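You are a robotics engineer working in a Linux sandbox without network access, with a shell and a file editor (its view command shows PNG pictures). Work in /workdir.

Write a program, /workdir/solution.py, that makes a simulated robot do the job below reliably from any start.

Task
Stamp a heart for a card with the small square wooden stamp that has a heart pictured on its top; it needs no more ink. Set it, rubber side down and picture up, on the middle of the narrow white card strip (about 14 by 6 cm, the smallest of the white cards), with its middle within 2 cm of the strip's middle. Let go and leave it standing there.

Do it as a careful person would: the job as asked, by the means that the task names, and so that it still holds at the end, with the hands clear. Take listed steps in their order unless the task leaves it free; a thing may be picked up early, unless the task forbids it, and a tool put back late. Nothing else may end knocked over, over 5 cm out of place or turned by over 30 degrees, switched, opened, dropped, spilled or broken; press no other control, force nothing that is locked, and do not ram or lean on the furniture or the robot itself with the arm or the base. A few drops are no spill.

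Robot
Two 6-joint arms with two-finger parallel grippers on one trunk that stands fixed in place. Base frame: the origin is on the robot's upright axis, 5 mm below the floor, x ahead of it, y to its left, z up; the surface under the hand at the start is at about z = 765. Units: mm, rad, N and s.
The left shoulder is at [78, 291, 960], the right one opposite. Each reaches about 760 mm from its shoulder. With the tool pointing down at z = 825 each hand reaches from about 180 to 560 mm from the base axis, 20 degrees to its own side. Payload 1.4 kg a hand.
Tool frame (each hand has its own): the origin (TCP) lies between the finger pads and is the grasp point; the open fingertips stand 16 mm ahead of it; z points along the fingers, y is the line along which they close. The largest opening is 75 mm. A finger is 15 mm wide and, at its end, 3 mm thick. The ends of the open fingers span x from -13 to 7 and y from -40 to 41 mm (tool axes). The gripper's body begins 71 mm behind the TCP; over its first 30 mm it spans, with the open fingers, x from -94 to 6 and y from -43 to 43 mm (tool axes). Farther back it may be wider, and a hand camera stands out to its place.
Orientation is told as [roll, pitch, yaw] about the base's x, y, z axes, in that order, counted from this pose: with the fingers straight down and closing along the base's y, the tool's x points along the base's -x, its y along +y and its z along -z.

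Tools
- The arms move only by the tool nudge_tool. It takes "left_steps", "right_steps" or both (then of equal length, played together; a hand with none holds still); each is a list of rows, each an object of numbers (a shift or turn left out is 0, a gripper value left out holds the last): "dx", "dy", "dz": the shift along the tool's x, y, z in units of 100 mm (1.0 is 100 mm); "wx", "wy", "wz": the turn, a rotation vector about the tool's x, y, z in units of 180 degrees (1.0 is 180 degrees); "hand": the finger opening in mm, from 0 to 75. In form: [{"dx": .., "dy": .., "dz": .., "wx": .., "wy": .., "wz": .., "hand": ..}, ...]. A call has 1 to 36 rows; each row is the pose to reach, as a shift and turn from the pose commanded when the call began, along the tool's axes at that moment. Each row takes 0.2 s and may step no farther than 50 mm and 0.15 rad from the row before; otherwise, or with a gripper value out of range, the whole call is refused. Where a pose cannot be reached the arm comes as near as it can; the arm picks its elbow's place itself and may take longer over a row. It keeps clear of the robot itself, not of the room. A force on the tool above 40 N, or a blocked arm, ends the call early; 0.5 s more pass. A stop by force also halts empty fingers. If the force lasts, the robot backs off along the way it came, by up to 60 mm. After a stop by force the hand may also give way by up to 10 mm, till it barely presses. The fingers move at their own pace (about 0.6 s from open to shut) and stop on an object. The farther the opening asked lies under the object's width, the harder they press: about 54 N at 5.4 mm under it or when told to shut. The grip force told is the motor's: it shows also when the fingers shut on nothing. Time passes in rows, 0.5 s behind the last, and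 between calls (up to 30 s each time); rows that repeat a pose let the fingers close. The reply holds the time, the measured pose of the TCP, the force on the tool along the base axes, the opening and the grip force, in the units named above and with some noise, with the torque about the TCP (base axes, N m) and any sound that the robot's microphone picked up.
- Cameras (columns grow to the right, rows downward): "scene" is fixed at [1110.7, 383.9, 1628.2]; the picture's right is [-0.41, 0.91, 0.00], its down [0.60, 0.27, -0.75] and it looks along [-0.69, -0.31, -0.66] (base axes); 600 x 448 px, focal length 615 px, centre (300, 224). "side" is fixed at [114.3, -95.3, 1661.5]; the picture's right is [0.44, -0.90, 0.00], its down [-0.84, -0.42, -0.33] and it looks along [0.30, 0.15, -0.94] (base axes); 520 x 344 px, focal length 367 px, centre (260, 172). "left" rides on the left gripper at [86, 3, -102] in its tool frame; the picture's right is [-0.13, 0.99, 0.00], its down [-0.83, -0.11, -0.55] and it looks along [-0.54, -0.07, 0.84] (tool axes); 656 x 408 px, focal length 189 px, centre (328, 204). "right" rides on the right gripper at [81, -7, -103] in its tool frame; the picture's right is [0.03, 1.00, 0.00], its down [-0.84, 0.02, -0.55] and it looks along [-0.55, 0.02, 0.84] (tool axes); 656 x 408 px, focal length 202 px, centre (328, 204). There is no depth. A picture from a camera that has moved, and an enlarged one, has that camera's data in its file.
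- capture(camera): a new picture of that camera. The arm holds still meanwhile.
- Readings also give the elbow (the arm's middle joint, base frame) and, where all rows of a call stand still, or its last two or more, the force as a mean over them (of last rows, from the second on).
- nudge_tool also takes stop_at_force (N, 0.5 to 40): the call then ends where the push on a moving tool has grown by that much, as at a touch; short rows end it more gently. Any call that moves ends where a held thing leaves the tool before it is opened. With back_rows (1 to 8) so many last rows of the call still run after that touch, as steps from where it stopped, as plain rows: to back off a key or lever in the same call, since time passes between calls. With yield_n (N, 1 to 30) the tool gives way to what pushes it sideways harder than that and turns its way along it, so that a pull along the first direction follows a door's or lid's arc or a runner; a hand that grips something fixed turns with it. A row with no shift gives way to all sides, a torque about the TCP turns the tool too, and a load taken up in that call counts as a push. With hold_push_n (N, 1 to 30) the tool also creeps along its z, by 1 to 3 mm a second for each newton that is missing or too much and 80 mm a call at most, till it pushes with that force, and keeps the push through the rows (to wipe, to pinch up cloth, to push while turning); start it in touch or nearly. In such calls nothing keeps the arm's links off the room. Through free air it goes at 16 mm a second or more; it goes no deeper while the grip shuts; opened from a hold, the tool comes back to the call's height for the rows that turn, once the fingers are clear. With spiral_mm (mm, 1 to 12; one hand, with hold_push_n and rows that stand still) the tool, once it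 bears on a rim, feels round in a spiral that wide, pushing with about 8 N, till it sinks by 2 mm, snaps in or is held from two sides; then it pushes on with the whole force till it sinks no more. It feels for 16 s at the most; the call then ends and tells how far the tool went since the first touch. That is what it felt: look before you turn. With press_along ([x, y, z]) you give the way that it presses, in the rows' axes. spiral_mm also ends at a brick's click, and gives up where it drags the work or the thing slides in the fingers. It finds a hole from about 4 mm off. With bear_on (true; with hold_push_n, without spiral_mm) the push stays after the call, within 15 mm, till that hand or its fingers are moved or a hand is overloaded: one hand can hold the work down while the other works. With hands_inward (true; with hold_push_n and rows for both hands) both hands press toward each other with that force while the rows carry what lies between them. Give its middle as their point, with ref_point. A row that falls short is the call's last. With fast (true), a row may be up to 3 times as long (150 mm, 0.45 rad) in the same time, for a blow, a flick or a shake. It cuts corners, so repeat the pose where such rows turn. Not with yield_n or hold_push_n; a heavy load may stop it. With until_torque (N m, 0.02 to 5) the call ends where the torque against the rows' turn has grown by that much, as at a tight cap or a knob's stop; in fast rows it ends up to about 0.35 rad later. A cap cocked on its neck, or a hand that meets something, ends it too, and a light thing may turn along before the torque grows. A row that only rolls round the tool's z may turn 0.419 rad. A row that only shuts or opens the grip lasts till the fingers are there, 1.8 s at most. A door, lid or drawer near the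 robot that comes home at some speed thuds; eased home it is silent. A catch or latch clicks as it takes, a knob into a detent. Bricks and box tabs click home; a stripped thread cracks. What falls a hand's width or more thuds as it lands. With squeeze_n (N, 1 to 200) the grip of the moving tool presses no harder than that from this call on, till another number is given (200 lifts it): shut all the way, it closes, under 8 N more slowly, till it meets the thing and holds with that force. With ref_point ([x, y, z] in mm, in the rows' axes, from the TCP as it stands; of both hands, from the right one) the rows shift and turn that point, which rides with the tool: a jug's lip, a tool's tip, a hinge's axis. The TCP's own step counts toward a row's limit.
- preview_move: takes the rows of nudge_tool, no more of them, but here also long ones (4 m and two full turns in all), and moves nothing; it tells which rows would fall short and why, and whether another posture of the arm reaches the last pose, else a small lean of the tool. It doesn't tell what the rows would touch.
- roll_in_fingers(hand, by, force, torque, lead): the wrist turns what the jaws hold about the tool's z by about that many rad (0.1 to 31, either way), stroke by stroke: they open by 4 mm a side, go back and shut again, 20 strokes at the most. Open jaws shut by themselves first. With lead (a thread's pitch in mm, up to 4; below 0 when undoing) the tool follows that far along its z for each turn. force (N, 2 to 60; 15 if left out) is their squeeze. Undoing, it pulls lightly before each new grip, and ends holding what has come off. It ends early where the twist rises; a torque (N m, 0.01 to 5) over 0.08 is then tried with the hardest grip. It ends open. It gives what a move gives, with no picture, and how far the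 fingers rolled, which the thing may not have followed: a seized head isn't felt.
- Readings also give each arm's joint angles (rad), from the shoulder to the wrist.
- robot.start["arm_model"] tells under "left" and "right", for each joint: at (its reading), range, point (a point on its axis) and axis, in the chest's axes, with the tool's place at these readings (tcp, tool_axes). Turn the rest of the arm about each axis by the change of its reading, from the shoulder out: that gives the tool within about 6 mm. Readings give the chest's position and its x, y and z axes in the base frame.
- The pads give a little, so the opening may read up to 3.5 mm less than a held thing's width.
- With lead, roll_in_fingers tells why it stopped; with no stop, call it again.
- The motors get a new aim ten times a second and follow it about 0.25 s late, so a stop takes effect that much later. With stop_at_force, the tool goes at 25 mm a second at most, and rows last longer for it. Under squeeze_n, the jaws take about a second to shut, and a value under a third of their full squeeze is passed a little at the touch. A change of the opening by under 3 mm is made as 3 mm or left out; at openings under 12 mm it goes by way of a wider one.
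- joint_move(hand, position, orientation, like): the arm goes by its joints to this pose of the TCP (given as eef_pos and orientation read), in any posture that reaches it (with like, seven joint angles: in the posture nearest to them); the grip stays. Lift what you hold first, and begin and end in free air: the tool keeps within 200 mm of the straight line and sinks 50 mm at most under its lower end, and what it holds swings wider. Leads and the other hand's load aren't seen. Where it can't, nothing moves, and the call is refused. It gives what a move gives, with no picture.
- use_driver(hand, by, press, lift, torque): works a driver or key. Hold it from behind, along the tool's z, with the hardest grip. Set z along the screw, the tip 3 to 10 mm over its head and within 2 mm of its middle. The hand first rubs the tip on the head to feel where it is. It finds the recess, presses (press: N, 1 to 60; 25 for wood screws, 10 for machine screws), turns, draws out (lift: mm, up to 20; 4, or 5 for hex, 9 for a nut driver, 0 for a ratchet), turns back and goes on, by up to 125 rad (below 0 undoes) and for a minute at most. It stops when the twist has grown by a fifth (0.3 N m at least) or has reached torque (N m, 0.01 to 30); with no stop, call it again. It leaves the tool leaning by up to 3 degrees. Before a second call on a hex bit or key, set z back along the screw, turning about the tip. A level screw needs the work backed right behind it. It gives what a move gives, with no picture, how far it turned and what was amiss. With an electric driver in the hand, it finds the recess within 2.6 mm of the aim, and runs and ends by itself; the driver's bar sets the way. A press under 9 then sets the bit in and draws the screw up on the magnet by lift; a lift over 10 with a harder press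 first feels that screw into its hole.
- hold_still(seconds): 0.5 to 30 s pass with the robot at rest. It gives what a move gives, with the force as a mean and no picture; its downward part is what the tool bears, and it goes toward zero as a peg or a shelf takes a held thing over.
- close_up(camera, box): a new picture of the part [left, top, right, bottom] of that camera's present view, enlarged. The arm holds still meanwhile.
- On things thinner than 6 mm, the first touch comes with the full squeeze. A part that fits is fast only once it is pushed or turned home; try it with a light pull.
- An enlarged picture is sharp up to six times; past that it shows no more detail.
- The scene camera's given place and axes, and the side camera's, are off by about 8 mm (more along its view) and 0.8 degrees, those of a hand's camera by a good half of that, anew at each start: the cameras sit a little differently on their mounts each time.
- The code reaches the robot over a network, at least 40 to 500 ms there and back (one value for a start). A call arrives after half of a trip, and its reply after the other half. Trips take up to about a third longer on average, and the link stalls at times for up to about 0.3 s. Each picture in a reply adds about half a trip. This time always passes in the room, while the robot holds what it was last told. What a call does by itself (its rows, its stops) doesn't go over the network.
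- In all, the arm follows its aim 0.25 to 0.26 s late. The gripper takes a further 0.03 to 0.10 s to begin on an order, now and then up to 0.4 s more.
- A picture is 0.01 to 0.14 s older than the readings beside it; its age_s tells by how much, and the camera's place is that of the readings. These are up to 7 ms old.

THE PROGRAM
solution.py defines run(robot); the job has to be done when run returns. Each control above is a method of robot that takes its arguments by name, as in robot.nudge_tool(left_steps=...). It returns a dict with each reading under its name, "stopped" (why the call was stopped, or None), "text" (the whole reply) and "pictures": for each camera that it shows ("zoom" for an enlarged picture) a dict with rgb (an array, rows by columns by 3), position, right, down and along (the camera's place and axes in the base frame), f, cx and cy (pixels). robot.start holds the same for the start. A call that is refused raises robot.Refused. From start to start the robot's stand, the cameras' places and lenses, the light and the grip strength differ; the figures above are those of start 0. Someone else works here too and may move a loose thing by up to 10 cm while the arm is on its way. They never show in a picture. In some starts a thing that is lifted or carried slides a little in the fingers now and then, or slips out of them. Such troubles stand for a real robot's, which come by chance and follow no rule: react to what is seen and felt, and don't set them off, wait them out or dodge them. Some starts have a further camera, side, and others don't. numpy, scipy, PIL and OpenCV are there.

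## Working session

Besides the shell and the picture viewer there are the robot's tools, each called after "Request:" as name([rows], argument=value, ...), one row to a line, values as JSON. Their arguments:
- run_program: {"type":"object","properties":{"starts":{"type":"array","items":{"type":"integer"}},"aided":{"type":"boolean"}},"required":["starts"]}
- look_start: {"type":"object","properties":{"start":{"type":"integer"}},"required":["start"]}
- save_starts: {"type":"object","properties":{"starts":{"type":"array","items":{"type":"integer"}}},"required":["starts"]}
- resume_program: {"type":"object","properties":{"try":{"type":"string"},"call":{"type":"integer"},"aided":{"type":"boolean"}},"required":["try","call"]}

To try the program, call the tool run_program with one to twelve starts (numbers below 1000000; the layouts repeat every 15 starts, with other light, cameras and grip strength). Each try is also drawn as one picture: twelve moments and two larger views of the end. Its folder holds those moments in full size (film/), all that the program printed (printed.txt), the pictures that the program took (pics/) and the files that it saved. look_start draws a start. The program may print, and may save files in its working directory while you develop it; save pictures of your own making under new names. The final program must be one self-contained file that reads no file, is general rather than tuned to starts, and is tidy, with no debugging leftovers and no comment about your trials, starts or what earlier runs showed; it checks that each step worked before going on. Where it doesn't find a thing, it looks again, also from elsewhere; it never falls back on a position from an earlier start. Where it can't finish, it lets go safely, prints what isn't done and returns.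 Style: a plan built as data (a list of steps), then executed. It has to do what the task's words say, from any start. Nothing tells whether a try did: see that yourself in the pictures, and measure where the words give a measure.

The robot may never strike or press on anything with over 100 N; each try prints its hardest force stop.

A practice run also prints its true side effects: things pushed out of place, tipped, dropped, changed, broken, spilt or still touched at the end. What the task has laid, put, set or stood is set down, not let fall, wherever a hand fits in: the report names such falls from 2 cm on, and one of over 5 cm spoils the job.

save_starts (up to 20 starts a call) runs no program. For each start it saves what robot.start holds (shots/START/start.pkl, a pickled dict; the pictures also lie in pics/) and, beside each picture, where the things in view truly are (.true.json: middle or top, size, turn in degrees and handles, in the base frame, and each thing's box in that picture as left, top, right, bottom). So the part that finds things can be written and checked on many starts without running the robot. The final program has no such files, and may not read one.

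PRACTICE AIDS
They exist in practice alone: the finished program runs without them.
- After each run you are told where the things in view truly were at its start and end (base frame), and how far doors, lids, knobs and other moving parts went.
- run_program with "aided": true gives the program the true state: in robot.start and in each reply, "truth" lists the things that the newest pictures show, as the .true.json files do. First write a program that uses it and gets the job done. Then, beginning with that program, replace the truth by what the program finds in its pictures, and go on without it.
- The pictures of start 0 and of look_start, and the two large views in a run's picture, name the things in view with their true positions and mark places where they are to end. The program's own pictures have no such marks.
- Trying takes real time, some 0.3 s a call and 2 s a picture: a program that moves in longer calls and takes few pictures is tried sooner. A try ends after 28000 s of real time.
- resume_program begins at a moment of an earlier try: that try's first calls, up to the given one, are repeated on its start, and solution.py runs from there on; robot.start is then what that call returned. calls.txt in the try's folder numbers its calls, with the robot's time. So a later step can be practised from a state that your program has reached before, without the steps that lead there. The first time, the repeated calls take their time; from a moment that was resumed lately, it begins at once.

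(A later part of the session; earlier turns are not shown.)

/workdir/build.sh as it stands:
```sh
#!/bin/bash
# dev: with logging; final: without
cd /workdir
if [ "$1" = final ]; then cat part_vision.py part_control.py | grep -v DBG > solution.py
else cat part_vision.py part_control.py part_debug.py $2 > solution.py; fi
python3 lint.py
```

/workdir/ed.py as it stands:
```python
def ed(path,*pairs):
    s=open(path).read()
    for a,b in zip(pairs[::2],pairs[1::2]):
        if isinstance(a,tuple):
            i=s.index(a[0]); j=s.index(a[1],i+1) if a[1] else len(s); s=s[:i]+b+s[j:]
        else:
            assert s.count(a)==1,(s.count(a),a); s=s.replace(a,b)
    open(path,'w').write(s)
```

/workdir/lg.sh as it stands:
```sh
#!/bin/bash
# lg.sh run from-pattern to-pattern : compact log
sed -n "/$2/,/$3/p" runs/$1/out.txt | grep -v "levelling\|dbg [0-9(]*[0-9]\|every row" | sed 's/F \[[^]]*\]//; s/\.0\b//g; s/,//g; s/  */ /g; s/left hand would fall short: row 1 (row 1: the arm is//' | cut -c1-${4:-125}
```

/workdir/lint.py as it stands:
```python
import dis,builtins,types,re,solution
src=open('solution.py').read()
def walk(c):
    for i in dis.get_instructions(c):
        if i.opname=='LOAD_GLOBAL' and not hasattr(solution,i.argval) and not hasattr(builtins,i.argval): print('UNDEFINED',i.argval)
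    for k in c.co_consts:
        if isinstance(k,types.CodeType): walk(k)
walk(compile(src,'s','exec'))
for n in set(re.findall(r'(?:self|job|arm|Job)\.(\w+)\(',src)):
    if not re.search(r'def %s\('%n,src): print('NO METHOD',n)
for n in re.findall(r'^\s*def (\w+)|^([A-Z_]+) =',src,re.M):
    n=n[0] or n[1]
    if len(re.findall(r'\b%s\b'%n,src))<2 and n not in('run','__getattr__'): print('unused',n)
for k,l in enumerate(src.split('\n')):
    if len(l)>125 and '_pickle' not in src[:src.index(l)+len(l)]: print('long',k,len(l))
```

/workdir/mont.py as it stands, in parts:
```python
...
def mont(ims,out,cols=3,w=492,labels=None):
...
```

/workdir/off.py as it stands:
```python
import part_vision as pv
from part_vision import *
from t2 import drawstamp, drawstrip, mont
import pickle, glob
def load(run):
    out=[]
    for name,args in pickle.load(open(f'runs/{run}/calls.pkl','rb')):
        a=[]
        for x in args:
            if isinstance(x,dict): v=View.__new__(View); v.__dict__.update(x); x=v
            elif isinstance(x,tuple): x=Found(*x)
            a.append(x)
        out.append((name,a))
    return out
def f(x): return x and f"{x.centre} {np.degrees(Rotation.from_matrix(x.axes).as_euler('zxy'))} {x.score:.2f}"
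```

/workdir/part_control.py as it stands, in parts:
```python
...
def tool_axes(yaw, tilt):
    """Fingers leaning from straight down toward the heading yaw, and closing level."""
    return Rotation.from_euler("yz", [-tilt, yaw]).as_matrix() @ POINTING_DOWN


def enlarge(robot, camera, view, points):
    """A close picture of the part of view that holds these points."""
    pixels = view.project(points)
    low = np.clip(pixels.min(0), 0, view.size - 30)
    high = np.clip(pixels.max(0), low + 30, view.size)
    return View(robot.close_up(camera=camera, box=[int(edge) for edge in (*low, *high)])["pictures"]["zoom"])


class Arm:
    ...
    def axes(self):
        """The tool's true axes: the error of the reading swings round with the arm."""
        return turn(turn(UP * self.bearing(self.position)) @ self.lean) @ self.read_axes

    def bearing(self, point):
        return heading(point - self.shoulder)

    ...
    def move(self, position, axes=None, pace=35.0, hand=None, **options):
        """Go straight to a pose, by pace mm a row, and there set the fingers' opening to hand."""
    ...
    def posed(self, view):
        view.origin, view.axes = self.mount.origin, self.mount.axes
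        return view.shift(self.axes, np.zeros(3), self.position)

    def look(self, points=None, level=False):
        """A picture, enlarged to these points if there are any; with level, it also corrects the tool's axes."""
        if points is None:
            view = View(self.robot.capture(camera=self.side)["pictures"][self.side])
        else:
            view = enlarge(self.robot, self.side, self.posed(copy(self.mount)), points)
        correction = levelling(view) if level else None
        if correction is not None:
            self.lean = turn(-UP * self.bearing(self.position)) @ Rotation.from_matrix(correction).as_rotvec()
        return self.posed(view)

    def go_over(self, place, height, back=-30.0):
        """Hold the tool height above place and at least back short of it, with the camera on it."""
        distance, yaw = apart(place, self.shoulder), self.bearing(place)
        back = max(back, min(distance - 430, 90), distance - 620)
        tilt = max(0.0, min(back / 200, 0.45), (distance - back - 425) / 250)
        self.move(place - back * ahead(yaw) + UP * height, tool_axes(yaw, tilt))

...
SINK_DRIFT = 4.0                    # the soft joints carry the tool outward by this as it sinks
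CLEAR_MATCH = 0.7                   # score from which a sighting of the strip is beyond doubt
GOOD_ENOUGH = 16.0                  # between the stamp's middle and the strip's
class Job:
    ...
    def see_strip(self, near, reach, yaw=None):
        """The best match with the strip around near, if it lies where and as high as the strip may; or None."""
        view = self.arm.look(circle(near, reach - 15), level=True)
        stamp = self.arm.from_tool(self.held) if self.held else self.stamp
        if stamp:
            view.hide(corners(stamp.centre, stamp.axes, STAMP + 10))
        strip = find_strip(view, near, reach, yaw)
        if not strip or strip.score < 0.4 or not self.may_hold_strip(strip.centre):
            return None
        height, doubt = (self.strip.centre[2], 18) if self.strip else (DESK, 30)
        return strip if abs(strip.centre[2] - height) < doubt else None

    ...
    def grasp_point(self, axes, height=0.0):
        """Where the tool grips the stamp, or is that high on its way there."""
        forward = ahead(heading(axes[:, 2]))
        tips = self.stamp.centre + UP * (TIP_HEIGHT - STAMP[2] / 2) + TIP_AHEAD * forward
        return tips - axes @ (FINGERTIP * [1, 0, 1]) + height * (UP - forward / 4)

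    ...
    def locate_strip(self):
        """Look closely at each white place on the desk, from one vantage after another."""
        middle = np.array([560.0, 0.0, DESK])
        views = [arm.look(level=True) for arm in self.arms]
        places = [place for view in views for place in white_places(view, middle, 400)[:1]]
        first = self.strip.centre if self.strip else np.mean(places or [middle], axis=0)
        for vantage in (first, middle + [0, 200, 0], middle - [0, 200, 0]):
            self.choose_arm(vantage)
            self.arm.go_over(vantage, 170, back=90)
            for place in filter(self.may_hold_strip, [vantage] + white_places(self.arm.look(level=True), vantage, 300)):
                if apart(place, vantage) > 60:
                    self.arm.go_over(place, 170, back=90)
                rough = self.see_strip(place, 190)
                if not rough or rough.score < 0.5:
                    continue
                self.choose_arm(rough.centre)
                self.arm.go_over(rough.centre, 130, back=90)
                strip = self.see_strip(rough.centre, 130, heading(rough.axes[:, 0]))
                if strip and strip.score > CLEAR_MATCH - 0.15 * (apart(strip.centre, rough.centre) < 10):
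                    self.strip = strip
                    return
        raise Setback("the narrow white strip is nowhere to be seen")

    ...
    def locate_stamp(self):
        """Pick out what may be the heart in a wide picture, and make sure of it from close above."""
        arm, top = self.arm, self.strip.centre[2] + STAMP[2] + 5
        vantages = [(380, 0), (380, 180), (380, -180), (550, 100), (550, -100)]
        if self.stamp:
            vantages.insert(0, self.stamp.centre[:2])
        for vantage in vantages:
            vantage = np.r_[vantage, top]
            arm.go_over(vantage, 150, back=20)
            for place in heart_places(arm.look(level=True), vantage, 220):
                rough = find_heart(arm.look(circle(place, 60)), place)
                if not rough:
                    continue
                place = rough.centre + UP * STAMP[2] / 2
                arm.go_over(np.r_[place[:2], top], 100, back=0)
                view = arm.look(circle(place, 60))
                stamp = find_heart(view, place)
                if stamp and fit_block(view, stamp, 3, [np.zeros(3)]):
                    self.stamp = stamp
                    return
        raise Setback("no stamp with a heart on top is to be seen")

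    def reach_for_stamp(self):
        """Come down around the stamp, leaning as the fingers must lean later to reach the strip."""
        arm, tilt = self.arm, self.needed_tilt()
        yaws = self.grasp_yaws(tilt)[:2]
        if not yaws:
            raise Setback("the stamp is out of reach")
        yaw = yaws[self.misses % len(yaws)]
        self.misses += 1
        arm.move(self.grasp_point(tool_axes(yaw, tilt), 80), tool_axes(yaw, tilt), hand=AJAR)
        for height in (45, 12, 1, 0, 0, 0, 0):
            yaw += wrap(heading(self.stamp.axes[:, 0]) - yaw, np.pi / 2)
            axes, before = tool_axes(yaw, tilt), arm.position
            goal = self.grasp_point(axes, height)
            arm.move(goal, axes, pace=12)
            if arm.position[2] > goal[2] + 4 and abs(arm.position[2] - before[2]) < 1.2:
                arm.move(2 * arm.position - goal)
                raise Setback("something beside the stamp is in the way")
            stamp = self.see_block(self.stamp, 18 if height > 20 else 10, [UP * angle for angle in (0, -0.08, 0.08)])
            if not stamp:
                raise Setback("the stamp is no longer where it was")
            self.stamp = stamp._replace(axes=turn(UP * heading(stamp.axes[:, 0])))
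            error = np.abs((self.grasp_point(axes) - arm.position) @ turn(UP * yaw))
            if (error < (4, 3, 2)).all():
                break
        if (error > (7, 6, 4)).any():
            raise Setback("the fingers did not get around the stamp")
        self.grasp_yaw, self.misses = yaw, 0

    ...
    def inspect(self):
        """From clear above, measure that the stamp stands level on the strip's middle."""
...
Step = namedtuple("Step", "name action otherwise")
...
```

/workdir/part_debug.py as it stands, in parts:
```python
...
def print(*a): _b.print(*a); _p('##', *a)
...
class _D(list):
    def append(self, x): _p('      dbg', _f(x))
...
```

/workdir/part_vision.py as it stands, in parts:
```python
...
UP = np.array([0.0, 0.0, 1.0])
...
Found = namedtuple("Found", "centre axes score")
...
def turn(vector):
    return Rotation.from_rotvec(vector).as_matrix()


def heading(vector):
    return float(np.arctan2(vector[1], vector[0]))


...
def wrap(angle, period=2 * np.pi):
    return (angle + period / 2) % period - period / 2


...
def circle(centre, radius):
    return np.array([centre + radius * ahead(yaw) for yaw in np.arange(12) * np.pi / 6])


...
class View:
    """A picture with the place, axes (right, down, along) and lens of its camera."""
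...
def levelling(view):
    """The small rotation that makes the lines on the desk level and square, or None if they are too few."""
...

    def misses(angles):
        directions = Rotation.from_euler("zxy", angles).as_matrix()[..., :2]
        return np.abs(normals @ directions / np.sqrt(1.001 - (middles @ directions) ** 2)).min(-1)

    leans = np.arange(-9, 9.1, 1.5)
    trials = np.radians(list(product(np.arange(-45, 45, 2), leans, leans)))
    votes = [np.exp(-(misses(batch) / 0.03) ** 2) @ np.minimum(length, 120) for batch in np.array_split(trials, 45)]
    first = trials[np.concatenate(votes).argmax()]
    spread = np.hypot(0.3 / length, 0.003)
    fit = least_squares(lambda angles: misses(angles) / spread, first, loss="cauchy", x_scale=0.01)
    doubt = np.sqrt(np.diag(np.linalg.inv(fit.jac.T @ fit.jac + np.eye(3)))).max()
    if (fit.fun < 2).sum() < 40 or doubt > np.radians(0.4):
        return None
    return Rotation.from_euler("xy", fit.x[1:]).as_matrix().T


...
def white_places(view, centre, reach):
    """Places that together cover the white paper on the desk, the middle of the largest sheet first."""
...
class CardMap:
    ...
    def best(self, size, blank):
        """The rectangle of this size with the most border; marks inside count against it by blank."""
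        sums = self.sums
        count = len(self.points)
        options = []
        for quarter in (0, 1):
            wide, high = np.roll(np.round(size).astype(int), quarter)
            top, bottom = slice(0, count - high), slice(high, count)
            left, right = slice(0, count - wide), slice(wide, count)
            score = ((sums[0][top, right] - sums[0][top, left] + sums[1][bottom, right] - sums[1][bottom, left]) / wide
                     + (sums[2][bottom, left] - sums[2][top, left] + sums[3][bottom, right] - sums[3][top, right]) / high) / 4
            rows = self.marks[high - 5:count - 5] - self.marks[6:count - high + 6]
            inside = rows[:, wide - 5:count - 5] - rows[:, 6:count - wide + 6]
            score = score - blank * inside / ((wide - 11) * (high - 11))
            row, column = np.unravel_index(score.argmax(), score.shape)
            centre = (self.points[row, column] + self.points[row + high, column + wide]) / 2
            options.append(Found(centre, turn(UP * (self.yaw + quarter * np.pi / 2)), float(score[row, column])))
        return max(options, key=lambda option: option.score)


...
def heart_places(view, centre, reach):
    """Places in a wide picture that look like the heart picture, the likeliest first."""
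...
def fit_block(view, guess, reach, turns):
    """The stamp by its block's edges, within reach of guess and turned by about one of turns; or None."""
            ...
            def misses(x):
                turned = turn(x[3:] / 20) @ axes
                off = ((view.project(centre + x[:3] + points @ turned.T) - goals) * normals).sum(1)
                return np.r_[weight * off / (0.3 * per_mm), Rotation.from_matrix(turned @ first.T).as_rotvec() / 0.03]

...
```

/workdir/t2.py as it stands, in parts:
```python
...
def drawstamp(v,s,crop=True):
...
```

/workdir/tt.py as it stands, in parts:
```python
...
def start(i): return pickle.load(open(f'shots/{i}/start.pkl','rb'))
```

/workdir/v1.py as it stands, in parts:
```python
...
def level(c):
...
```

```bash
cd /workdir && sed -n '/STEP sight/,/ c26 /p' runs/013_start125/out.txt | grep -v "dbg [0-9]" | sed 's/\.0\b//g; s/,//g; s/  */ /g' | cut -c1-130 | uniq; sed -n '26,40p' runs/013_start125/calls.txt | cut -c1-100; python3 - <<'E'
from off import *
L=load('013_start125'); ims=[];lab=[]
for k in (16,17,18,19,20,21,29,30,31):
    a=L[k][1]; s=fit_block(*a); ims.append(drawstamp(a[0],s,False)); lab.append(str(k))
    print(k,np.round(a[0].origin),np.round(np.degrees([heading(a[0].axes[:,0])+np.pi/2,np.arcsin(a[0].axes[2,2]),np.arcsin(a[0].axes[2,0])]),1))
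mont(ims,'m.png',5,330,lab)
E
```

```text
STEP sight the fingertips
 c9 14.7 l d69.5 [504.3 187.1 850.4] F [-4.8 1 0.4] 75 | [365 20 783] 0 771 [640 129 758]
 10 find_fingertips [[549.7 163.5]
 [ 86.4 158.7]]
 dbg (tips [-9.5 3.2 1.4])
 c11 15.8 l d54.2 [509.6 135 852.9] F [3.5 -0.8 1] 75 | [365 20 783] 0 771 [640 129 758]
 11 find_fingertips [[549.5 163.5]
 [ 86.4 158.5]]
 dbg (tips [-9.5 3.2 1.4])
STEP pre find the stamp
STEP find the stamp
 c13 17.7 l d203.4 [365.2 15.6 918.9] F [-2.3 1.8 -2.3] 75 | [365 20 783] 0 771 [640 129 758]
 12 levelling [-4.3 -8.5 0.3]
 13 heart_places ([396.5 16.5 779.5] [351.5 49.5 779.5] [350. 6. 779.5] [429.5 46.5 779.5])
 14 find_heart [391.3 21. 782.7] [-90.3 0. 0. ] 0.95
 c16 19.5 l d46.5 [382.2 19.2 896.9] F [-9.3 7.5 -1.8] 75 ['row 2 (row 2: joint 4 at its end (1 is at the shoulder); short by 9 mm
 15 find_heart [385. 19.4 778.8] [-91.1 0. 0. ] 0.95
 16 fit_block [386.1 19.7 780.7] [-90.2 1.9 -5.5] 0.97
STEP pre reach for the stamp
STEP reach for the stamp
 preview left hand would fall short: row 1 (row 1: the arm can't take that pose from this posture; short by 1
 preview left hand would fall short: row 1 (row 1: the arm can't take that pose from this posture; short by 7
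 preview left hand would fall short: row 1 (row 1: the arm is stretched; short by 36 mm and 0.087 rad; no c
 preview every row is in reach
 preview left hand would fall short: row 1 2 (row 1: joint 4 at its end (1 is at the shoulder); short by 22.
 c26 23.6 l d37.2 [360.7 20.4 859.8] F [3 -3 -0.3] 60.1 | [365 20 783] 0 771 [640 129 758]
26 23.6 s nudge_tool
27 24.8 s nudge_tool
28 24.9 s close_up
29 27.0 s nudge_tool
30 27.1 s close_up
31 28.3 s nudge_tool
32 28.4 s close_up
33 29.7 s nudge_tool
34 29.7 s close_up
35 31.0 s nudge_tool
36 31.1 s close_up
37 32.5 s nudge_tool
38 32.6 s close_up
39 33.9 s nudge_tool
40 33.9 s close_up
16 [333.  79. 992.] [140.3 -49.1   0.8]
17 [249.  34. 866.] [179.5  -9.9  -1.4]
18 [269.  23. 817.] [188.4 -10.2   0.5]
19 [261.  34. 810.] [184.6 -10.4  -0.1]
20 [261.  20. 820.] [189.9 -10.4  -1.3]
21 [257.  31. 811.] [185.  -10.2   0.3]
29 [407. 158. 862.] [88.7 -7.5  1.1]
30 [385. 140. 815.] [90.6 -7.1 -1.2]
31 [380. 140. 808.] [91.6 -8.1 -0.8]
```

View /workdir/m.png

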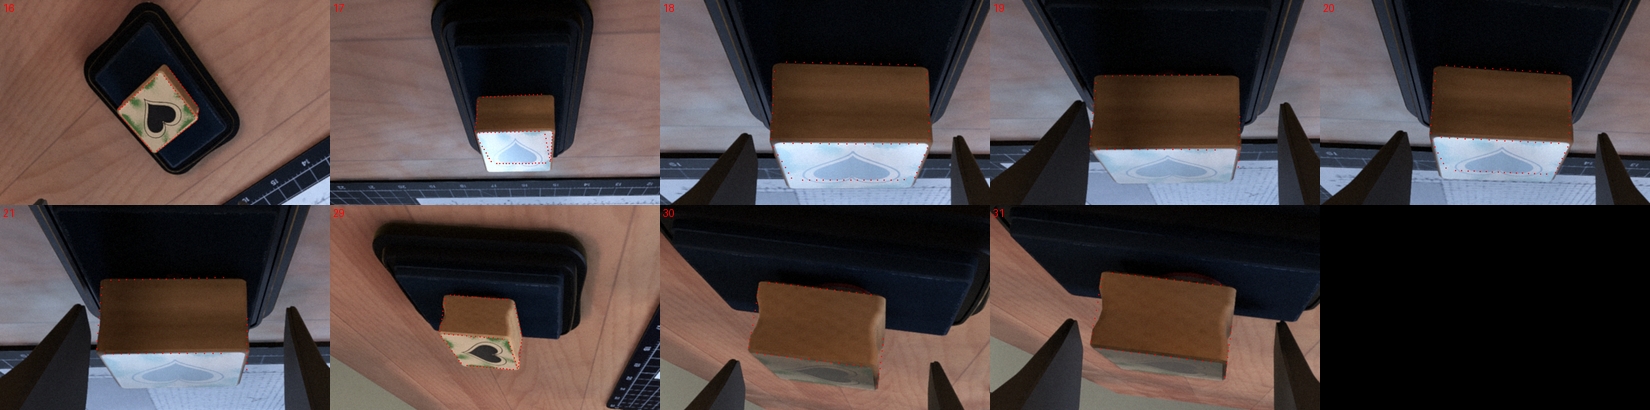

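```bash
cd /workdir && cat > t8.py <<'E'
import re,sys,glob,numpy as np
num=lambda s:[float(x) for x in re.findall(r'-?\d+\.?\d*',s)]
for d in sys.argv[1:]:
    step='';lev=[];out=[]
    for l in open(d+'/out.txt'):
        if l.startswith('STEP'): step=l
        if 'reach' in step: break
        if 'levelling' in l: lev.append('None' if 'None' in l else '%.0f,%.0f'%tuple(num(l)[1:3]))
        if 'fit_block' in l and 'None' not in l: out.append(num(l)[5:7])
    print(d[5:],' '.join(lev[:1]+lev[2:]),'| blk tilt',out)
E
python3 t8.py runs/008* runs/009* runs/010* runs/013*
```

```text
008_start102 0,1 1,1 1,1 0,1 0,1 | blk tilt [[1.3, 1.0]]
008_start105 -1,-4 -1,-3 -1,-3 -1,-3 -2,-3 | blk tilt [[1.6, 0.9]]
008_start106 0,-2 0,-2 0,-1 -0,-2 -0,-2 | blk tilt [[1.7, -2.3]]
008_start108 1,0 2,1 2,1 2,1 1,1 | blk tilt [[1.1, 1.1]]
008_start109 -1,-2 1,-1 1,-1 1,-1 1,-2 | blk tilt [[1.0, 1.7]]
008_start110 -4,-2 -2,-3 -2,-3 -2,-3 -4,-1 | blk tilt [[1.0, 0.7]]
008_start111 -1,-2 -0,-2 -0,-1 -0,-2 -0,-2 | blk tilt [[1.1, 0.7]]
008_start114 -2,-2 -2,-2 -2,-2 -2,-2 -3,-1 | blk tilt [[1.2, 0.0]]
009_start120 -1,-3 -1,-3 -1,-3 -1,-3 -2,-2 | blk tilt [[1.2, 1.2]]
009_start121 -0,-2 0,-1 0,-1 0,-1 -0,-2 | blk tilt [[1.1, 0.9]]
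009_start125 -0,-3 -3,-3 -3,-3 -3,-3 -4,-1 | blk tilt [[1.9, 1.4]]
009_start126 -0,-2 -0,-2 -0,-2 -0,-2 -1,-2 | blk tilt [[0.6, 1.6]]
009_start129 -2,-2 -2,-1 -2,-2 -2,-1 None | blk tilt [[-1.3, 1.9]]
009_start131 1,-3 1,-1 0,-1 1,-2 -0,-2 | blk tilt [[0.8, 1.7]]
010_start200 -2,-3 -2,-2 -2,-2 -2,-2 -3,-1 | blk tilt [[1.6, 0.9]]
010_start201 -1,-2 -0,-1 -0,-1 -0,-1 -0,-1 | blk tilt [[1.8, -2.1]]
010_start202 -1,-3 -1,-2 -0,-2 -0,-2 -2,-2 | blk tilt [[1.4, 0.5]]
010_start203 -1,2 -1,4 -1,4 -2,4 2,3 | blk tilt [[0.9, 1.3]]
010_start204 -3,-2 -2,-2 -2,-2 -2,-2 -2,-2 | blk tilt [[-1.8, 2.2]]
010_start205 0,2 1,2 1,2 2,2 2,2 | blk tilt [[1.3, 2.0]]
010_start206 1,-2 1,-1 0,-1 2,-2 1,-2 | blk tilt [[1.2, 0.6]]
010_start207 1,2 0,2 1,2 1,1 1,1 | blk tilt [[1.4, 1.1]]
013_start120 -1,-3 -1,-3 -1,-3 -1,-3 -2,-2 | blk tilt [[1.0, 1.3]]
013_start125 -3,-3 -3,-3 -3,-3 -3,-3 -4,-8 | blk tilt [[1.9, -5.5]]
013_start126 -0,-2 -0,-2 -0,-2 -0,-2 -1,-2 | blk tilt [[1.0, 0.6]]
013_start131 1,-3 1,-1 1,-1 2,-2 0,-2 | blk tilt [[1.0, 1.4]]
```

```bash
cd /workdir && cat > t9.py <<'E'
from off import *
import inspect
src=inspect.getsource(pv.levelling).replace("    if (fit.fun < 2)","    return locals()\n    if (fit.fun < 2)")
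ns=dict(vars(pv)); exec(src,ns)
ims=[];lab=[]
for r in ('013_start125','009_start125','009_start129'):
    L=load(r); k=[i for i,(n,a) in enumerate(L) if n=='heart_places'][0]-1
    v=L[k][1][0]; d=ns['levelling'](v); fit=d['fit']; im=v.rgb.copy()
    for ln,m in zip(d['lines'][d['keep']],fit.fun): cv2.line(im,tuple(np.int32(ln[0])),tuple(np.int32(ln[1])),(0,255,0) if m<2 else (255,0,0),1)
    V=np.concatenate(d['votes']); o=np.argsort(-V)[:8]
    print(r,np.degrees(fit.x).round(1),(fit.fun<2).sum(),len(fit.fun),np.degrees(d['doubt']).round(2),round(fit.cost))
    for j in o:
        g=least_squares(lambda a:d['misses'](a)/d['spread'],d['trials'][j],loss='cauchy',x_scale=0.01)
        print('   ',np.degrees(d['trials'][j]).round(1),round(V[j]),np.degrees(g.x).round(1),(g.fun<2).sum(),round(g.cost))
    ims.append(im);lab.append(r)
mont(ims,'m.png',3,620,lab)
E
python3 t9.py
```

```text
013_start125 [0.8 4.3 8.5] 88 296 0.2 512
    [1.  4.5 9. ] 2857 [0.8 4.3 8.5] 88 512
    [1.  4.5 7.5] 2818 [0.8 4.3 8.5] 88 512
    [1.  4.5 6. ] 2771 [0.  4.4 1.2] 103 504
    [1.  4.5 4.5] 2749 [0.  4.4 1.2] 103 504
    [1.  4.5 3. ] 2726 [0.  4.4 1.2] 103 504
    [-1.   4.5  0. ] 2684 [0.  4.4 1.2] 103 504
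    [-1.   4.5 -9. ] 2676 [0.  4.4 1.2] 103 504
    [1.  4.5 1.5] 2675 [0.  4.4 1.2] 103 504
009_start125 [-0.1  4.   1.3] 105 307 0.36 517
    [1.  4.5 3. ] 2535 [-0.1  4.   1.3] 105 517
    [1.  4.5 4.5] 2530 [-0.1  4.   1.3] 105 517
    [1.  4.5 7.5] 2500 [0.6 4.  8.2] 90 536
    [1.  4.5 9. ] 2476 [0.6 4.  8.1] 89 536
    [1.  4.5 6. ] 2475 [-0.1  4.   1.3] 105 517
    [-1.  3.  0.] 2451 [-0.1  4.   1.3] 105 517
    [1.  4.5 1.5] 2442 [-0.1  4.   1.3] 105 517
    [-1.   4.5  0. ] 2419 [-0.1  4.   1.3] 105 517
009_start129 [-6.2  2.2  2.7] 121 276 0.41 376
    [-7.   1.5  3. ] 2827 [-6.2  2.2  2.7] 121 376
    [-7.   1.5  1.5] 2776 [-6.2  2.2  2.7] 121 376
    [-7.   1.5  4.5] 2746 [-6.2  2.2  2.7] 121 376
    [-7.  3.  3.] 2684 [-6.2  2.2  2.7] 121 376
    [-7.   1.5  0. ] 2658 [-6.2  2.2  2.7] 121 376
    [-7.   3.   4.5] 2627 [-6.2  2.2  2.7] 121 376
    [-5.  3.  0.] 2625 [-6.2  2.2  2.7] 121 376
    [-7.   3.   1.5] 2599 [-6.2  2.2  2.7] 121 376
```

View /workdir/m.png

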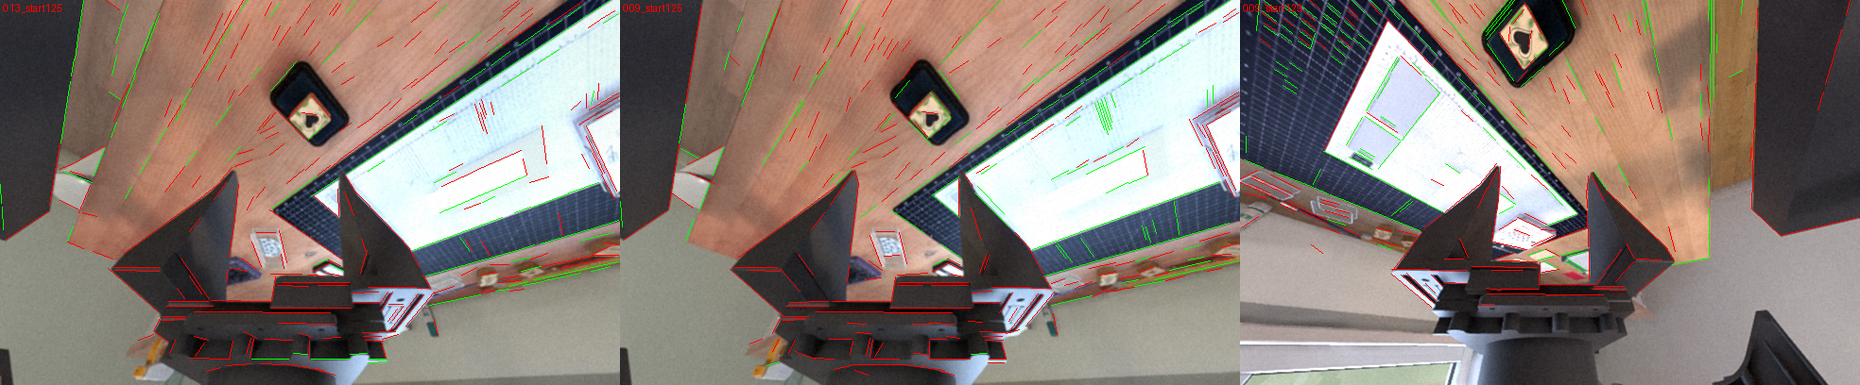

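```bash
cd /workdir && python3 - <<'E'
from ed import ed
ed('part_vision.py',
'''    first = trials[np.concatenate(votes).argmax()]
''','',
'''    fit = least_squares(lambda angles: misses(angles) / spread, first, loss="cauchy", x_scale=0.01)
''','''    fit = min((least_squares(lambda angles: misses(angles) / spread, first, loss="cauchy", x_scale=0.01)
               for first in trials[np.argsort(np.concatenate(votes))[-8:]]), key=lambda fit: fit.cost)
''',
'''            score = ((sums[0][top, right] - sums[0][top, left] + sums[1][bottom, right] - sums[1][bottom, left]) / wide
                     + (sums[2][bottom, left] - sums[2][top, left] + sums[3][bottom, right] - sums[3][top, right]) / high) / 4
''','''            across = sums[0][top, right] - sums[0][top, left] + sums[1][bottom, right] - sums[1][bottom, left]
            down = sums[2][bottom, left] - sums[2][top, left] + sums[3][bottom, right] - sums[3][top, right]
''',
'            score = score - blank * inside /','            score = (across / wide + down / high) / 4 - blank * inside /')
ed('part_control.py',
('    def look(self','    def go_over'),
'''    def look(self, points=None, level=0.0):
        """A picture, enlarged to these points if there are any. It may correct the tool's axes by up to level."""
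        if points is None:
            view = View(self.robot.capture(camera=self.side)["pictures"][self.side])
        else:
            view = enlarge(self.robot, self.side, self.posed(copy(self.mount)), points)
        correction = levelling(view) if level else None
        if correction is not None:
            lean = turn(-UP * self.bearing(self.position)) @ Rotation.from_matrix(correction).as_rotvec()
            if np.linalg.norm(lean - self.lean) < level:
                self.lean = lean
        return self.posed(view)

''',
'view = self.arm.look(circle(near, reach - 15), level=True)','view = self.arm.look(circle(near, reach - 15), level=BY_PAPER)',
'views = [arm.look(level=True) for arm in self.arms]','views = [arm.look(level=BY_PAPER) for arm in self.arms]',
'''            for place in filter(self.may_hold_strip, [vantage] + white_places(self.arm.look(level=True), vantage, 300)):
''','''            places = [vantage] + white_places(self.arm.look(level=BY_PAPER), vantage, 300)
            for place in filter(self.may_hold_strip, places):
''',
'heart_places(arm.look(level=True)','heart_places(arm.look(level=BY_WOOD)',
'CLEAR_MATCH = 0.7 ','''BY_PAPER, BY_WOOD = 0.3, 0.05       # how far to trust a levelling: the grain of wood runs one way only
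CLEAR_MATCH = 0.7 ''',
'''        for height in (45, 12, 1, 0, 0, 0, 0):
            yaw += wrap(heading(self.stamp.axes[:, 0]) - yaw, np.pi / 2)
            axes, before = tool_axes(yaw, tilt), arm.position
            goal = self.grasp_point(axes, height)
            arm.move(goal, axes, pace=12)
''','''        for height, share in ((45, 1), (12, 1), (1, 1), (0, 0.7), (0, 0.6), (0, 0.5), (0, 0.5)):
            if height > 10:
                yaw += wrap(heading(self.stamp.axes[:, 0]) - yaw, np.pi / 2)
            axes, before = tool_axes(yaw, tilt) if height else arm.axes, arm.position
            goal = self.grasp_point(axes, height)
            arm.move(before + share * (goal - before), axes, pace=12)
''',
'error = np.abs((self.grasp_point(axes) - arm.position)','error = np.abs((self.grasp_point(arm.axes) - arm.position)')
E
./build.sh dev; cat > t10.py <<'E'
import sys,time,re
from off import *
for r in sys.argv[1:]:
    L=load(r); o=[]; t=time.time();n=0
    for k,(nm,a) in enumerate(L):
        if nm=='levelling':
            c=levelling(*a); n+=1; o.append('None' if c is None else '%.0f,%.0f'%tuple(np.degrees(Rotation.from_matrix(c).as_rotvec())[:2]))
    print(r,' '.join(o),round((time.time()-t)/n,2))
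E
python3 t10.py 013_start125 010_start203 010_start206 010_start204
```

```text
013_start125 -3,-3 -4,3 -3,-3 -3,-3 -3,-3 -4,-1 None -3,-2 -2,-3 -2,-3 -2,-3 0.2
010_start203 -1,2 -2,3 -1,4 -1,4 -2,4 1,3 -2,4 -2,3 -1,4 0.24
010_start206 1,-2 0,-2 1,-1 1,-1 2,-2 1,-2 2,-2 2,-1 2,-2 0.24
010_start204 -3,-2 -2,-2 -2,-2 -2,-2 -1,-2 -2,-2 -2,-2 -2,-2 0.22
```

```bash
cd /workdir && cat > rehearse2.py <<'E'

# rehearsal: the strip turns out to lie elsewhere than it was seen
def _mislead(job):
    tr = job.robot.start['truth']; tr = tr['things'] if isinstance(tr, dict) else tr
    T = {x['name']: x for x in tr}; key = T['white card strip']['centre'][1]
    dx, dy, dyaw = _CASES[min(_CASES, key=lambda k: abs(k - key))]
    if not hasattr(job, '_done'):
        job.strip = Found(job.strip.centre + [dx, dy, 0], turn(UP * dyaw) @ job.strip.axes, 1.0); print('misled', dx, dy, dyaw)
    job._done = 1
PLAN = PLAN[:3] + [Step('mislead', _mislead, 'find the stamp')] + PLAN[3:]
_CASES = {63: (-70, 70, 0.4), 129: (-25, 0, 0), 146: (30, -90, -0.3), 29: (-5, 28, 0)}
E
./build.sh dev rehearse2.py
```

```text
(no output)
```

Request:
run_program(starts=[135,140,141,146], aided=true)

```text
start 135: the program ran to its end; ended at 114 s after 100 calls; force stops 0; side effects: none; picture: runs/014_start135/film.png
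truly, at the start (base frame, mm): wooden heart stamp middle [316.0, -21.0, 794.0], turned -96.0 degrees; white card strip middle [599.0, 63.0, 770.0], its own corners [[580.0, 136.0, 770.0], [561.0, -2.0, 770.0], [618.0, -10.0, 770.0], [637.0, 128.0, 771.0]], 100% lying open; black ink pad middle [316.0, -21.0, 774.0], turned -96.0 degrees; long acrylic block middle [441.0, -330.0, 776.0], turned -101.0 degrees; poppy field cling stamp middle [440.0, -330.0, 767.0], turned 79.0 degrees; grid paper middle [583.0, 67.0, 768.0], its own corners [[469.0, 298.0, 768.0], [420.0, -131.0, 768.0], [697.0, -163.0, 768.0], [747.0, 266.0, 768.0]], 100% lying open; folded white card base middle [604.0, 89.0, 769.0], its own corners [[562.0, 165.0, 770.0], [545.0, 26.0, 770.0], [545.0, 26.0, 768.0], [561.0, 165.0, 768.0]], 52% lying open; black cutting mat middle [645.0, 56.0, 766.0], turned -97.0 degrees; black ink pad lid middle [635.0, -304.0, 771.0], turned -98.0 degrees
truly, at the end (base frame, mm): wooden heart stamp middle [597.0, 68.0, 781.0], turned -24.0 degrees; white card strip middle [599.0, 63.0, 770.0], its own corners [[580.0, 136.0, 770.0], [561.0, -2.0, 770.0], [618.0, -10.0, 770.0], [637.0, 128.0, 771.0]], 100% lying open; grid paper middle [583.0, 67.0, 768.0], its own corners [[469.0, 298.0, 768.0], [420.0, -131.0, 768.0], [697.0, -163.0, 768.0], [747.0, 266.0, 768.0]], 100% lying open; folded white card base middle [604.0, 89.0, 769.0], its own corners [[562.0, 165.0, 770.0], [545.0, 26.0, 770.0], [545.0, 26.0, 768.0], [561.0, 165.0, 768.0]], 52% lying open; black cutting mat middle [645.0, 56.0, 766.0], turned -97.0 degrees; dragonfly cling stamp middle [610.0, 215.0, 772.0], turned -86.0 degrees; poppy stamp case lid middle [669.0, 261.0, 782.0], turned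 to -0.0 degrees (shut 0.0, open 184.0); poppy stamp case middle [668.0, 264.0, 775.0], turned -86.0 degrees; black ink pad middle [315.0, -20.0, 774.0], turned -96.0 degrees; long acrylic block middle [441.0, -330.0, 776.0], turned -101.0 degrees; poppy field cling stamp middle [440.0, -330.0, 767.0], turned 79.0 degrees; stamp cleaner spray trigger middle [366.0, -630.0, 945.0], turned to -0.0 degrees (shut 0.0, open 20.0); stamp scrub pad middle [432.0, -523.0, 772.0], turned -54.0 degrees; stamp cleaner spray middle [390.0, -648.0, 877.0], turned -36.0 degrees; plywood gift tag middle [724.0, 426.0, 767.0], turned -3.0 degrees; sponge middle [624.0, -465.0, 781.0]
truly, parts that move: plate of the stamping platform turns from 0 (shut) to 108 (open) degrees: -0.2 at the start, -0.2 to -0.2 on the way, -0.2 at the end; poppy stamp case lid turns from 0 (shut) to 184 (open) degrees: -0 at the start, -0 to -0 on the way, -0 at the end; stamp cleaner spray trigger turns from 0 (shut) to 20 (open) degrees: -0 at the start, -0 to -0 on the way, -0 at the end
misled -70 70 0.4
Could not carry it over the strip: the strip is no longer where it was
The stamp stands 7.1 mm from the middle of the strip.

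start 140: the program ran to its end; ended at 58 s after 64 calls; force stops 0; side effects: none; picture: runs/014_start140/film.png
truly, at the start (base frame, mm): wooden heart stamp middle [365.0, 20.0, 783.0], turned -91.0 degrees; white card strip middle [640.0, 129.0, 758.0], its own corners [[615.0, 200.0, 759.0], [609.0, 61.0, 758.0], [666.0, 58.0, 759.0], [672.0, 198.0, 759.0]], 100% lying open; black ink pad middle [365.0, 20.0, 762.0], turned -91.0 degrees; grid paper middle [624.0, 132.0, 756.0], its own corners [[489.0, 351.0, 756.0], [479.0, -81.0, 756.0], [758.0, -87.0, 756.0], [768.0, 344.0, 756.0]], 100% lying open; folded white card base middle [643.0, 156.0, 757.0], its own corners [[593.0, 227.0, 758.0], [590.0, 87.0, 758.0], [589.0, 87.0, 757.0], [593.0, 227.0, 757.0]], 52% lying open; long acrylic block middle [530.0, -271.0, 765.0], turned -41.0 degrees; poppy field cling stamp middle [530.0, -272.0, 755.0], turned 139.0 degrees; black cutting mat middle [686.0, 126.0, 755.0], turned -91.0 degrees; poppy stamp case lid middle [691.0, 333.0, 770.0], turned to -0.0 degrees (shut 0.0, open 184.0); poppy stamp case middle [691.0, 336.0, 763.0], turned -80.0 degrees
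truly, at the end (base frame, mm): wooden heart stamp middle [627.0, 129.0, 770.0], turned -109.0 degrees; white card strip middle [639.0, 129.0, 758.0], its own corners [[613.0, 200.0, 759.0], [608.0, 60.0, 758.0], [665.0, 58.0, 759.0], [671.0, 198.0, 760.0]], 100% lying open; grid paper middle [624.0, 132.0, 756.0], its own corners [[489.0, 351.0, 756.0], [479.0, -81.0, 756.0], [758.0, -87.0, 756.0], [768.0, 344.0, 756.0]], 100% lying open; folded white card base middle [643.0, 156.0, 757.0], its own corners [[593.0, 227.0, 758.0], [589.0, 87.0, 758.0], [589.0, 87.0, 757.0], [593.0, 227.0, 757.0]], 52% lying open; black cutting mat middle [686.0, 126.0, 755.0], turned -91.0 degrees; dragonfly cling stamp middle [637.0, 282.0, 760.0], turned -80.0 degrees; poppy stamp case lid middle [691.0, 333.0, 770.0], turned to -0.0 degrees (shut 0.0, open 184.0); black ink pad middle [365.0, 20.0, 762.0], turned -91.0 degrees; poppy stamp case middle [691.0, 336.0, 763.0], turned -80.0 degrees; stamp cleaner spray trigger middle [471.0, -583.0, 934.0], turned to -0.0 degrees (shut 0.0, open 20.0); long acrylic block middle [530.0, -271.0, 765.0], turned -41.0 degrees; poppy field cling stamp middle [530.0, -272.0, 755.0], turned 139.0 degrees; stamp scrub pad middle [529.0, -458.0, 761.0], turned -106.0 degrees; stamp cleaner spray middle [497.0, -598.0, 866.0], turned -31.0 degrees; plywood gift tag middle [713.0, 506.0, 755.0], turned 10.0 degrees; black ink pad lid middle [712.0, -236.0, 760.0], turned -86.0 degrees
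truly, parts that move: poppy stamp case lid turns from 0 (shut) to 184 (open) degrees: -0 at the start, -0 to -0 on the way, -0 at the end; stamp cleaner spray trigger turns from 0 (shut) to 20 (open) degrees: -0 at the start, -0 to -0 on the way, -0 at the end
misled -25 0 0
The stamp stands 13.5 mm from the middle of the strip.

start 141: the program ran to its end; ended at 104 s after 92 calls; force stops 0; side effects: none; picture: runs/014_start141/film.png
truly, at the start (base frame, mm): wooden heart stamp middle [285.0, 14.0, 797.0], turned -86.0 degrees; white card strip middle [550.0, 146.0, 773.0], its own corners [[519.0, 214.0, 773.0], [524.0, 75.0, 773.0], [581.0, 77.0, 773.0], [576.0, 217.0, 774.0]], 100% lying open; black ink pad middle [285.0, 14.0, 777.0], turned -86.0 degrees; grid paper middle [533.0, 147.0, 771.0], its own corners [[381.0, 354.0, 771.0], [407.0, -77.0, 771.0], [686.0, -60.0, 771.0], [660.0, 371.0, 771.0]], 100% lying open; folded white card base middle [550.0, 172.0, 772.0], its own corners [[495.0, 239.0, 773.0], [503.0, 100.0, 773.0], [503.0, 100.0, 771.0], [495.0, 239.0, 771.0]], 52% lying open; long acrylic block middle [481.0, -264.0, 780.0], turned -72.0 degrees; poppy field cling stamp middle [481.0, -265.0, 770.0], turned 108.0 degrees; poppy stamp case lid middle [584.0, 353.0, 785.0], turned to -0.0 degrees (shut 0.0, open 184.0); black cutting mat middle [596.0, 146.0, 769.0], turned -87.0 degrees; poppy stamp case middle [583.0, 356.0, 778.0], turned -76.0 degrees
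truly, at the end (base frame, mm): wooden heart stamp middle [547.0, 146.0, 784.0], turned 1.0 degrees; white card strip middle [550.0, 146.0, 773.0], its own corners [[519.0, 214.0, 774.0], [524.0, 75.0, 773.0], [581.0, 77.0, 773.0], [576.0, 217.0, 774.0]], 100% lying open; grid paper middle [533.0, 147.0, 771.0], its own corners [[381.0, 354.0, 771.0], [407.0, -77.0, 771.0], [686.0, -60.0, 771.0], [660.0, 371.0, 771.0]], 100% lying open; folded white card base middle [550.0, 173.0, 772.0], its own corners [[495.0, 239.0, 773.0], [503.0, 100.0, 773.0], [503.0, 100.0, 771.0], [495.0, 239.0, 771.0]], 52% lying open; black cutting mat middle [596.0, 146.0, 769.0], turned -87.0 degrees; dragonfly cling stamp middle [534.0, 298.0, 775.0], turned -76.0 degrees; poppy stamp case lid middle [584.0, 353.0, 785.0], turned to -0.0 degrees (shut 0.0, open 184.0); poppy stamp case middle [583.0, 356.0, 778.0], turned -76.0 degrees; black ink pad middle [285.0, 14.0, 777.0], turned -86.0 degrees; stamp cleaner spray trigger middle [441.0, -577.0, 948.0], turned to -0.0 degrees (shut 0.0, open 20.0); stamp scrub pad middle [472.0, -446.0, 775.0], turned -80.0 degrees; long acrylic block middle [481.0, -264.0, 780.0], turned -72.0 degrees; poppy field cling stamp middle [481.0, -265.0, 770.0], turned 108.0 degrees; stamp cleaner spray middle [468.0, -591.0, 880.0], turned -26.0 degrees; plywood gift tag middle [578.0, 521.0, 770.0], turned 4.0 degrees; wooden star stamp middle [887.0, 199.0, 779.0], turned -165.0 degrees
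truly, parts that move: poppy stamp case lid turns from 0 (shut) to 184 (open) degrees: -0 at the start, -0 to -0 on the way, -0 at the end; stamp cleaner spray trigger turns from 0 (shut) to 20 (open) degrees: -0 at the start, -0 to -0 on the way, -0 at the end
misled 30 -90 -0.3
Could not carry it over the strip: the strip is no longer where it was
The stamp stands 3.2 mm from the middle of the strip.

start 146: the program ran to its end; ended at 51 s after 51 calls; force stops 0; side effects: none; picture: runs/014_start146/film.png
truly, at the start (base frame, mm): wooden heart stamp middle [328.0, -60.0, 792.0], turned -96.0 degrees; white card strip middle [610.0, 29.0, 767.0], its own corners [[590.0, 102.0, 768.0], [573.0, -37.0, 768.0], [630.0, -44.0, 768.0], [647.0, 95.0, 768.0]], 100% lying open; black ink pad middle [328.0, -60.0, 771.0], turned -96.0 degrees; long acrylic block middle [468.0, -373.0, 774.0], turned -121.0 degrees; poppy field cling stamp middle [467.0, -373.0, 764.0], turned 59.0 degrees; grid paper middle [594.0, 33.0, 766.0], its own corners [[476.0, 261.0, 766.0], [433.0, -168.0, 766.0], [711.0, -196.0, 766.0], [754.0, 234.0, 766.0]], 100% lying open; folded white card base middle [614.0, 55.0, 766.0], its own corners [[570.0, 130.0, 767.0], [556.0, -9.0, 767.0], [556.0, -9.0, 766.0], [570.0, 130.0, 766.0]], 52% lying open; black cutting mat middle [655.0, 22.0, 764.0], turned -96.0 degrees; poppy stamp case lid middle [676.0, 228.0, 779.0], turned to -0.0 degrees (shut 0.0, open 184.0); poppy stamp case middle [676.0, 231.0, 772.0], turned -85.0 degrees; black ink pad lid middle [646.0, -339.0, 769.0], turned -104.0 degrees
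truly, at the end (base frame, mm): wooden heart stamp middle [610.0, 35.0, 779.0], turned -25.0 degrees; white card strip middle [610.0, 29.0, 767.0], its own corners [[590.0, 102.0, 768.0], [573.0, -37.0, 768.0], [630.0, -44.0, 768.0], [647.0, 95.0, 768.0]], 100% lying open; grid paper middle [594.0, 33.0, 766.0], its own corners [[476.0, 261.0, 766.0], [433.0, -168.0, 766.0], [711.0, -196.0, 766.0], [754.0, 234.0, 766.0]], 100% lying open; folded white card base middle [614.0, 55.0, 766.0], its own corners [[570.0, 130.0, 767.0], [556.0, -9.0, 767.0], [556.0, -9.0, 766.0], [570.0, 130.0, 766.0]], 52% lying open; black cutting mat middle [655.0, 22.0, 764.0], turned -96.0 degrees; dragonfly cling stamp middle [619.0, 181.0, 769.0], turned -85.0 degrees; poppy stamp case lid middle [676.0, 228.0, 779.0], turned to -0.0 degrees (shut 0.0, open 184.0); poppy stamp case middle [676.0, 231.0, 772.0], turned -85.0 degrees; black ink pad middle [327.0, -59.0, 771.0], turned -96.0 degrees; long acrylic block middle [468.0, -373.0, 774.0], turned -121.0 degrees; poppy field cling stamp middle [467.0, -373.0, 764.0], turned 59.0 degrees; stamp cleaner spray trigger middle [387.0, -668.0, 943.0], turned to -0.0 degrees (shut 0.0, open 20.0); stamp scrub pad middle [442.0, -554.0, 770.0], turned -96.0 degrees; plywood gift tag middle [712.0, 389.0, 764.0], turned -5.0 degrees; stamp cleaner spray middle [412.0, -686.0, 875.0], turned -36.0 degrees; wooden star stamp middle [955.0, 39.0, 774.0], turned -121.0 degrees
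truly, parts that move: poppy stamp case lid turns from 0 (shut) to 184 (open) degrees: -0 at the start, -0 to -0 on the way, -0 at the end; stamp cleaner spray trigger turns from 0 (shut) to 20 (open) degrees: -0 at the start, -0 to -0 on the way, -0 at the end
misled -5 28 0
The stamp stands 5.6 mm from the middle of the strip.
```

```bash
cd /workdir && ./lg.sh 014_start140 "^STEP carry" "STEP draw" 130; python3 st.py runs/014*
```

```text
STEP carry it over the strip
 c35 36 l d265.2 [620.9 128.7 812.1] 34 | [611 127 808] 2 795 [640 129 758]
 21 fit_block [623.3 128. 803.8] [-90.3 -0.3 -2.9] 0.99
 23 find_strip [654. 131.1 753. ] [89. 0. 0.] 0.96
 preview  stretched; short by 19 mm and 0.017 rad; no c
 preview  stretched; short by 3 mm and 0.017 rad; no cl
 c41 39.4 l d27.7 [648.5 132.5 812.2] 34 | [643 139 807] 2 795 [640 129 758]
 24 fit_block [650.4 131.3 803.9] [-105.1 -1. -1.9] 0.99
 26 find_strip [648.4 122.8 754.1] [89. 0. 0.] 0.95
 preview  stretched; short by 13 mm and 0.122 rad; no c
 c46 42.3 l d9.1 [644 125.3 813] 34 | [642 137 807] 1 795 [640 129 758]
 27 fit_block [645.7 124.1 804.6] [-106.3 -0.4 0.2] 1.00
 29 find_strip [644. 116.5 756. ] [88. 0. 0.] 0.98
 preview  stretched; short by 13 mm and 0.122 rad; no c
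 c51 45.2 l d8.4 [635.1 121.1 797.7] 34 | [631 132 791] 2 779 [640 129 758]
 30 fit_block [636.5 120. 789.2] [-107.1 0.1 1.8] 0.99
 32 find_strip [645.8 119.2 756.5] [88. 0. 0.] 0.71
STEP set it down and let go
 c54 48.4 l d10.5 [635.2 120.4 790.6] 34 | [630 130 785] 1 773 [640 129 758]
 33 fit_block [636.6 119.2 782.1] [-107.3 -0.2 1.5] 0.99
 dbg (floor [644.4 120.4 776.7])
 c56 50 l d4 [634.6 121.8 786.3] 34 | [629 130 780] 1 768 [640 129 758]
 c57 51 l d4 [634.7 121.8 783.1] 34 | [629 130 777] 1 765 [640 129 758]
 c58 52 l d3.4 [634.7 120.7 783] 34 | [629 129 777] 1 765 [640 129 758]
 c59 53.1 l d0 [634.7 120.7 783.2] 60 | [627 129 770] 0 758 [639 129 758]
STEP draw back
014_start135 l clear [34, 32, 24, 20, 18, 16, 13, 13, 13, 13, 41, 37] strip 1.00 1.06 .26 .45 .74 1.07 .99 .89 .83 blk 0.91 heart .95 .96 .95 .96 tips 3 reach 9 dz -0.2 tilt 0.0 oor 0 nolev 1 ['misled -70 70 0.4', 'Could not carry it over the strip: the strip is no longer where it was', ' 7.1 mm ']
014_start140 l clear [37, 37, 37, 21] strip 1.09 1.09 .96 .95 .98 .71 .82 blk 0.92 heart .96 .96 tips 2 reach 5 dz 6.5 tilt 0.0 oor 0 nolev 0 ['misled -25 0 0', ' 13.5 mm ']
014_start141 l clear [34, 27, 26, 25, 21, 16, 13, 13, 13, 13, 37, 37] strip 1.10 1.09 .34 .49 .82 1.08 .89 .90 .90 blk 0.91 heart .96 .96 .96 .96 tips 2 reach 8 dz -1.8 tilt 0.0 oor 0 nolev 1 ['misled 30 -90 -0.3', 'Could not carry it over the strip: the strip is no longer where it was', ' 3.2 mm ']
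014_start146 l clear [38, 37] strip 1.06 1.09 1.07 1.01 .84 blk 0.92 heart .96 .95 tips 2 reach 4 dz -2.1 tilt 0.0 oor 0 nolev 0 ['misled -5 28 0', ' 5.6 mm ']
```

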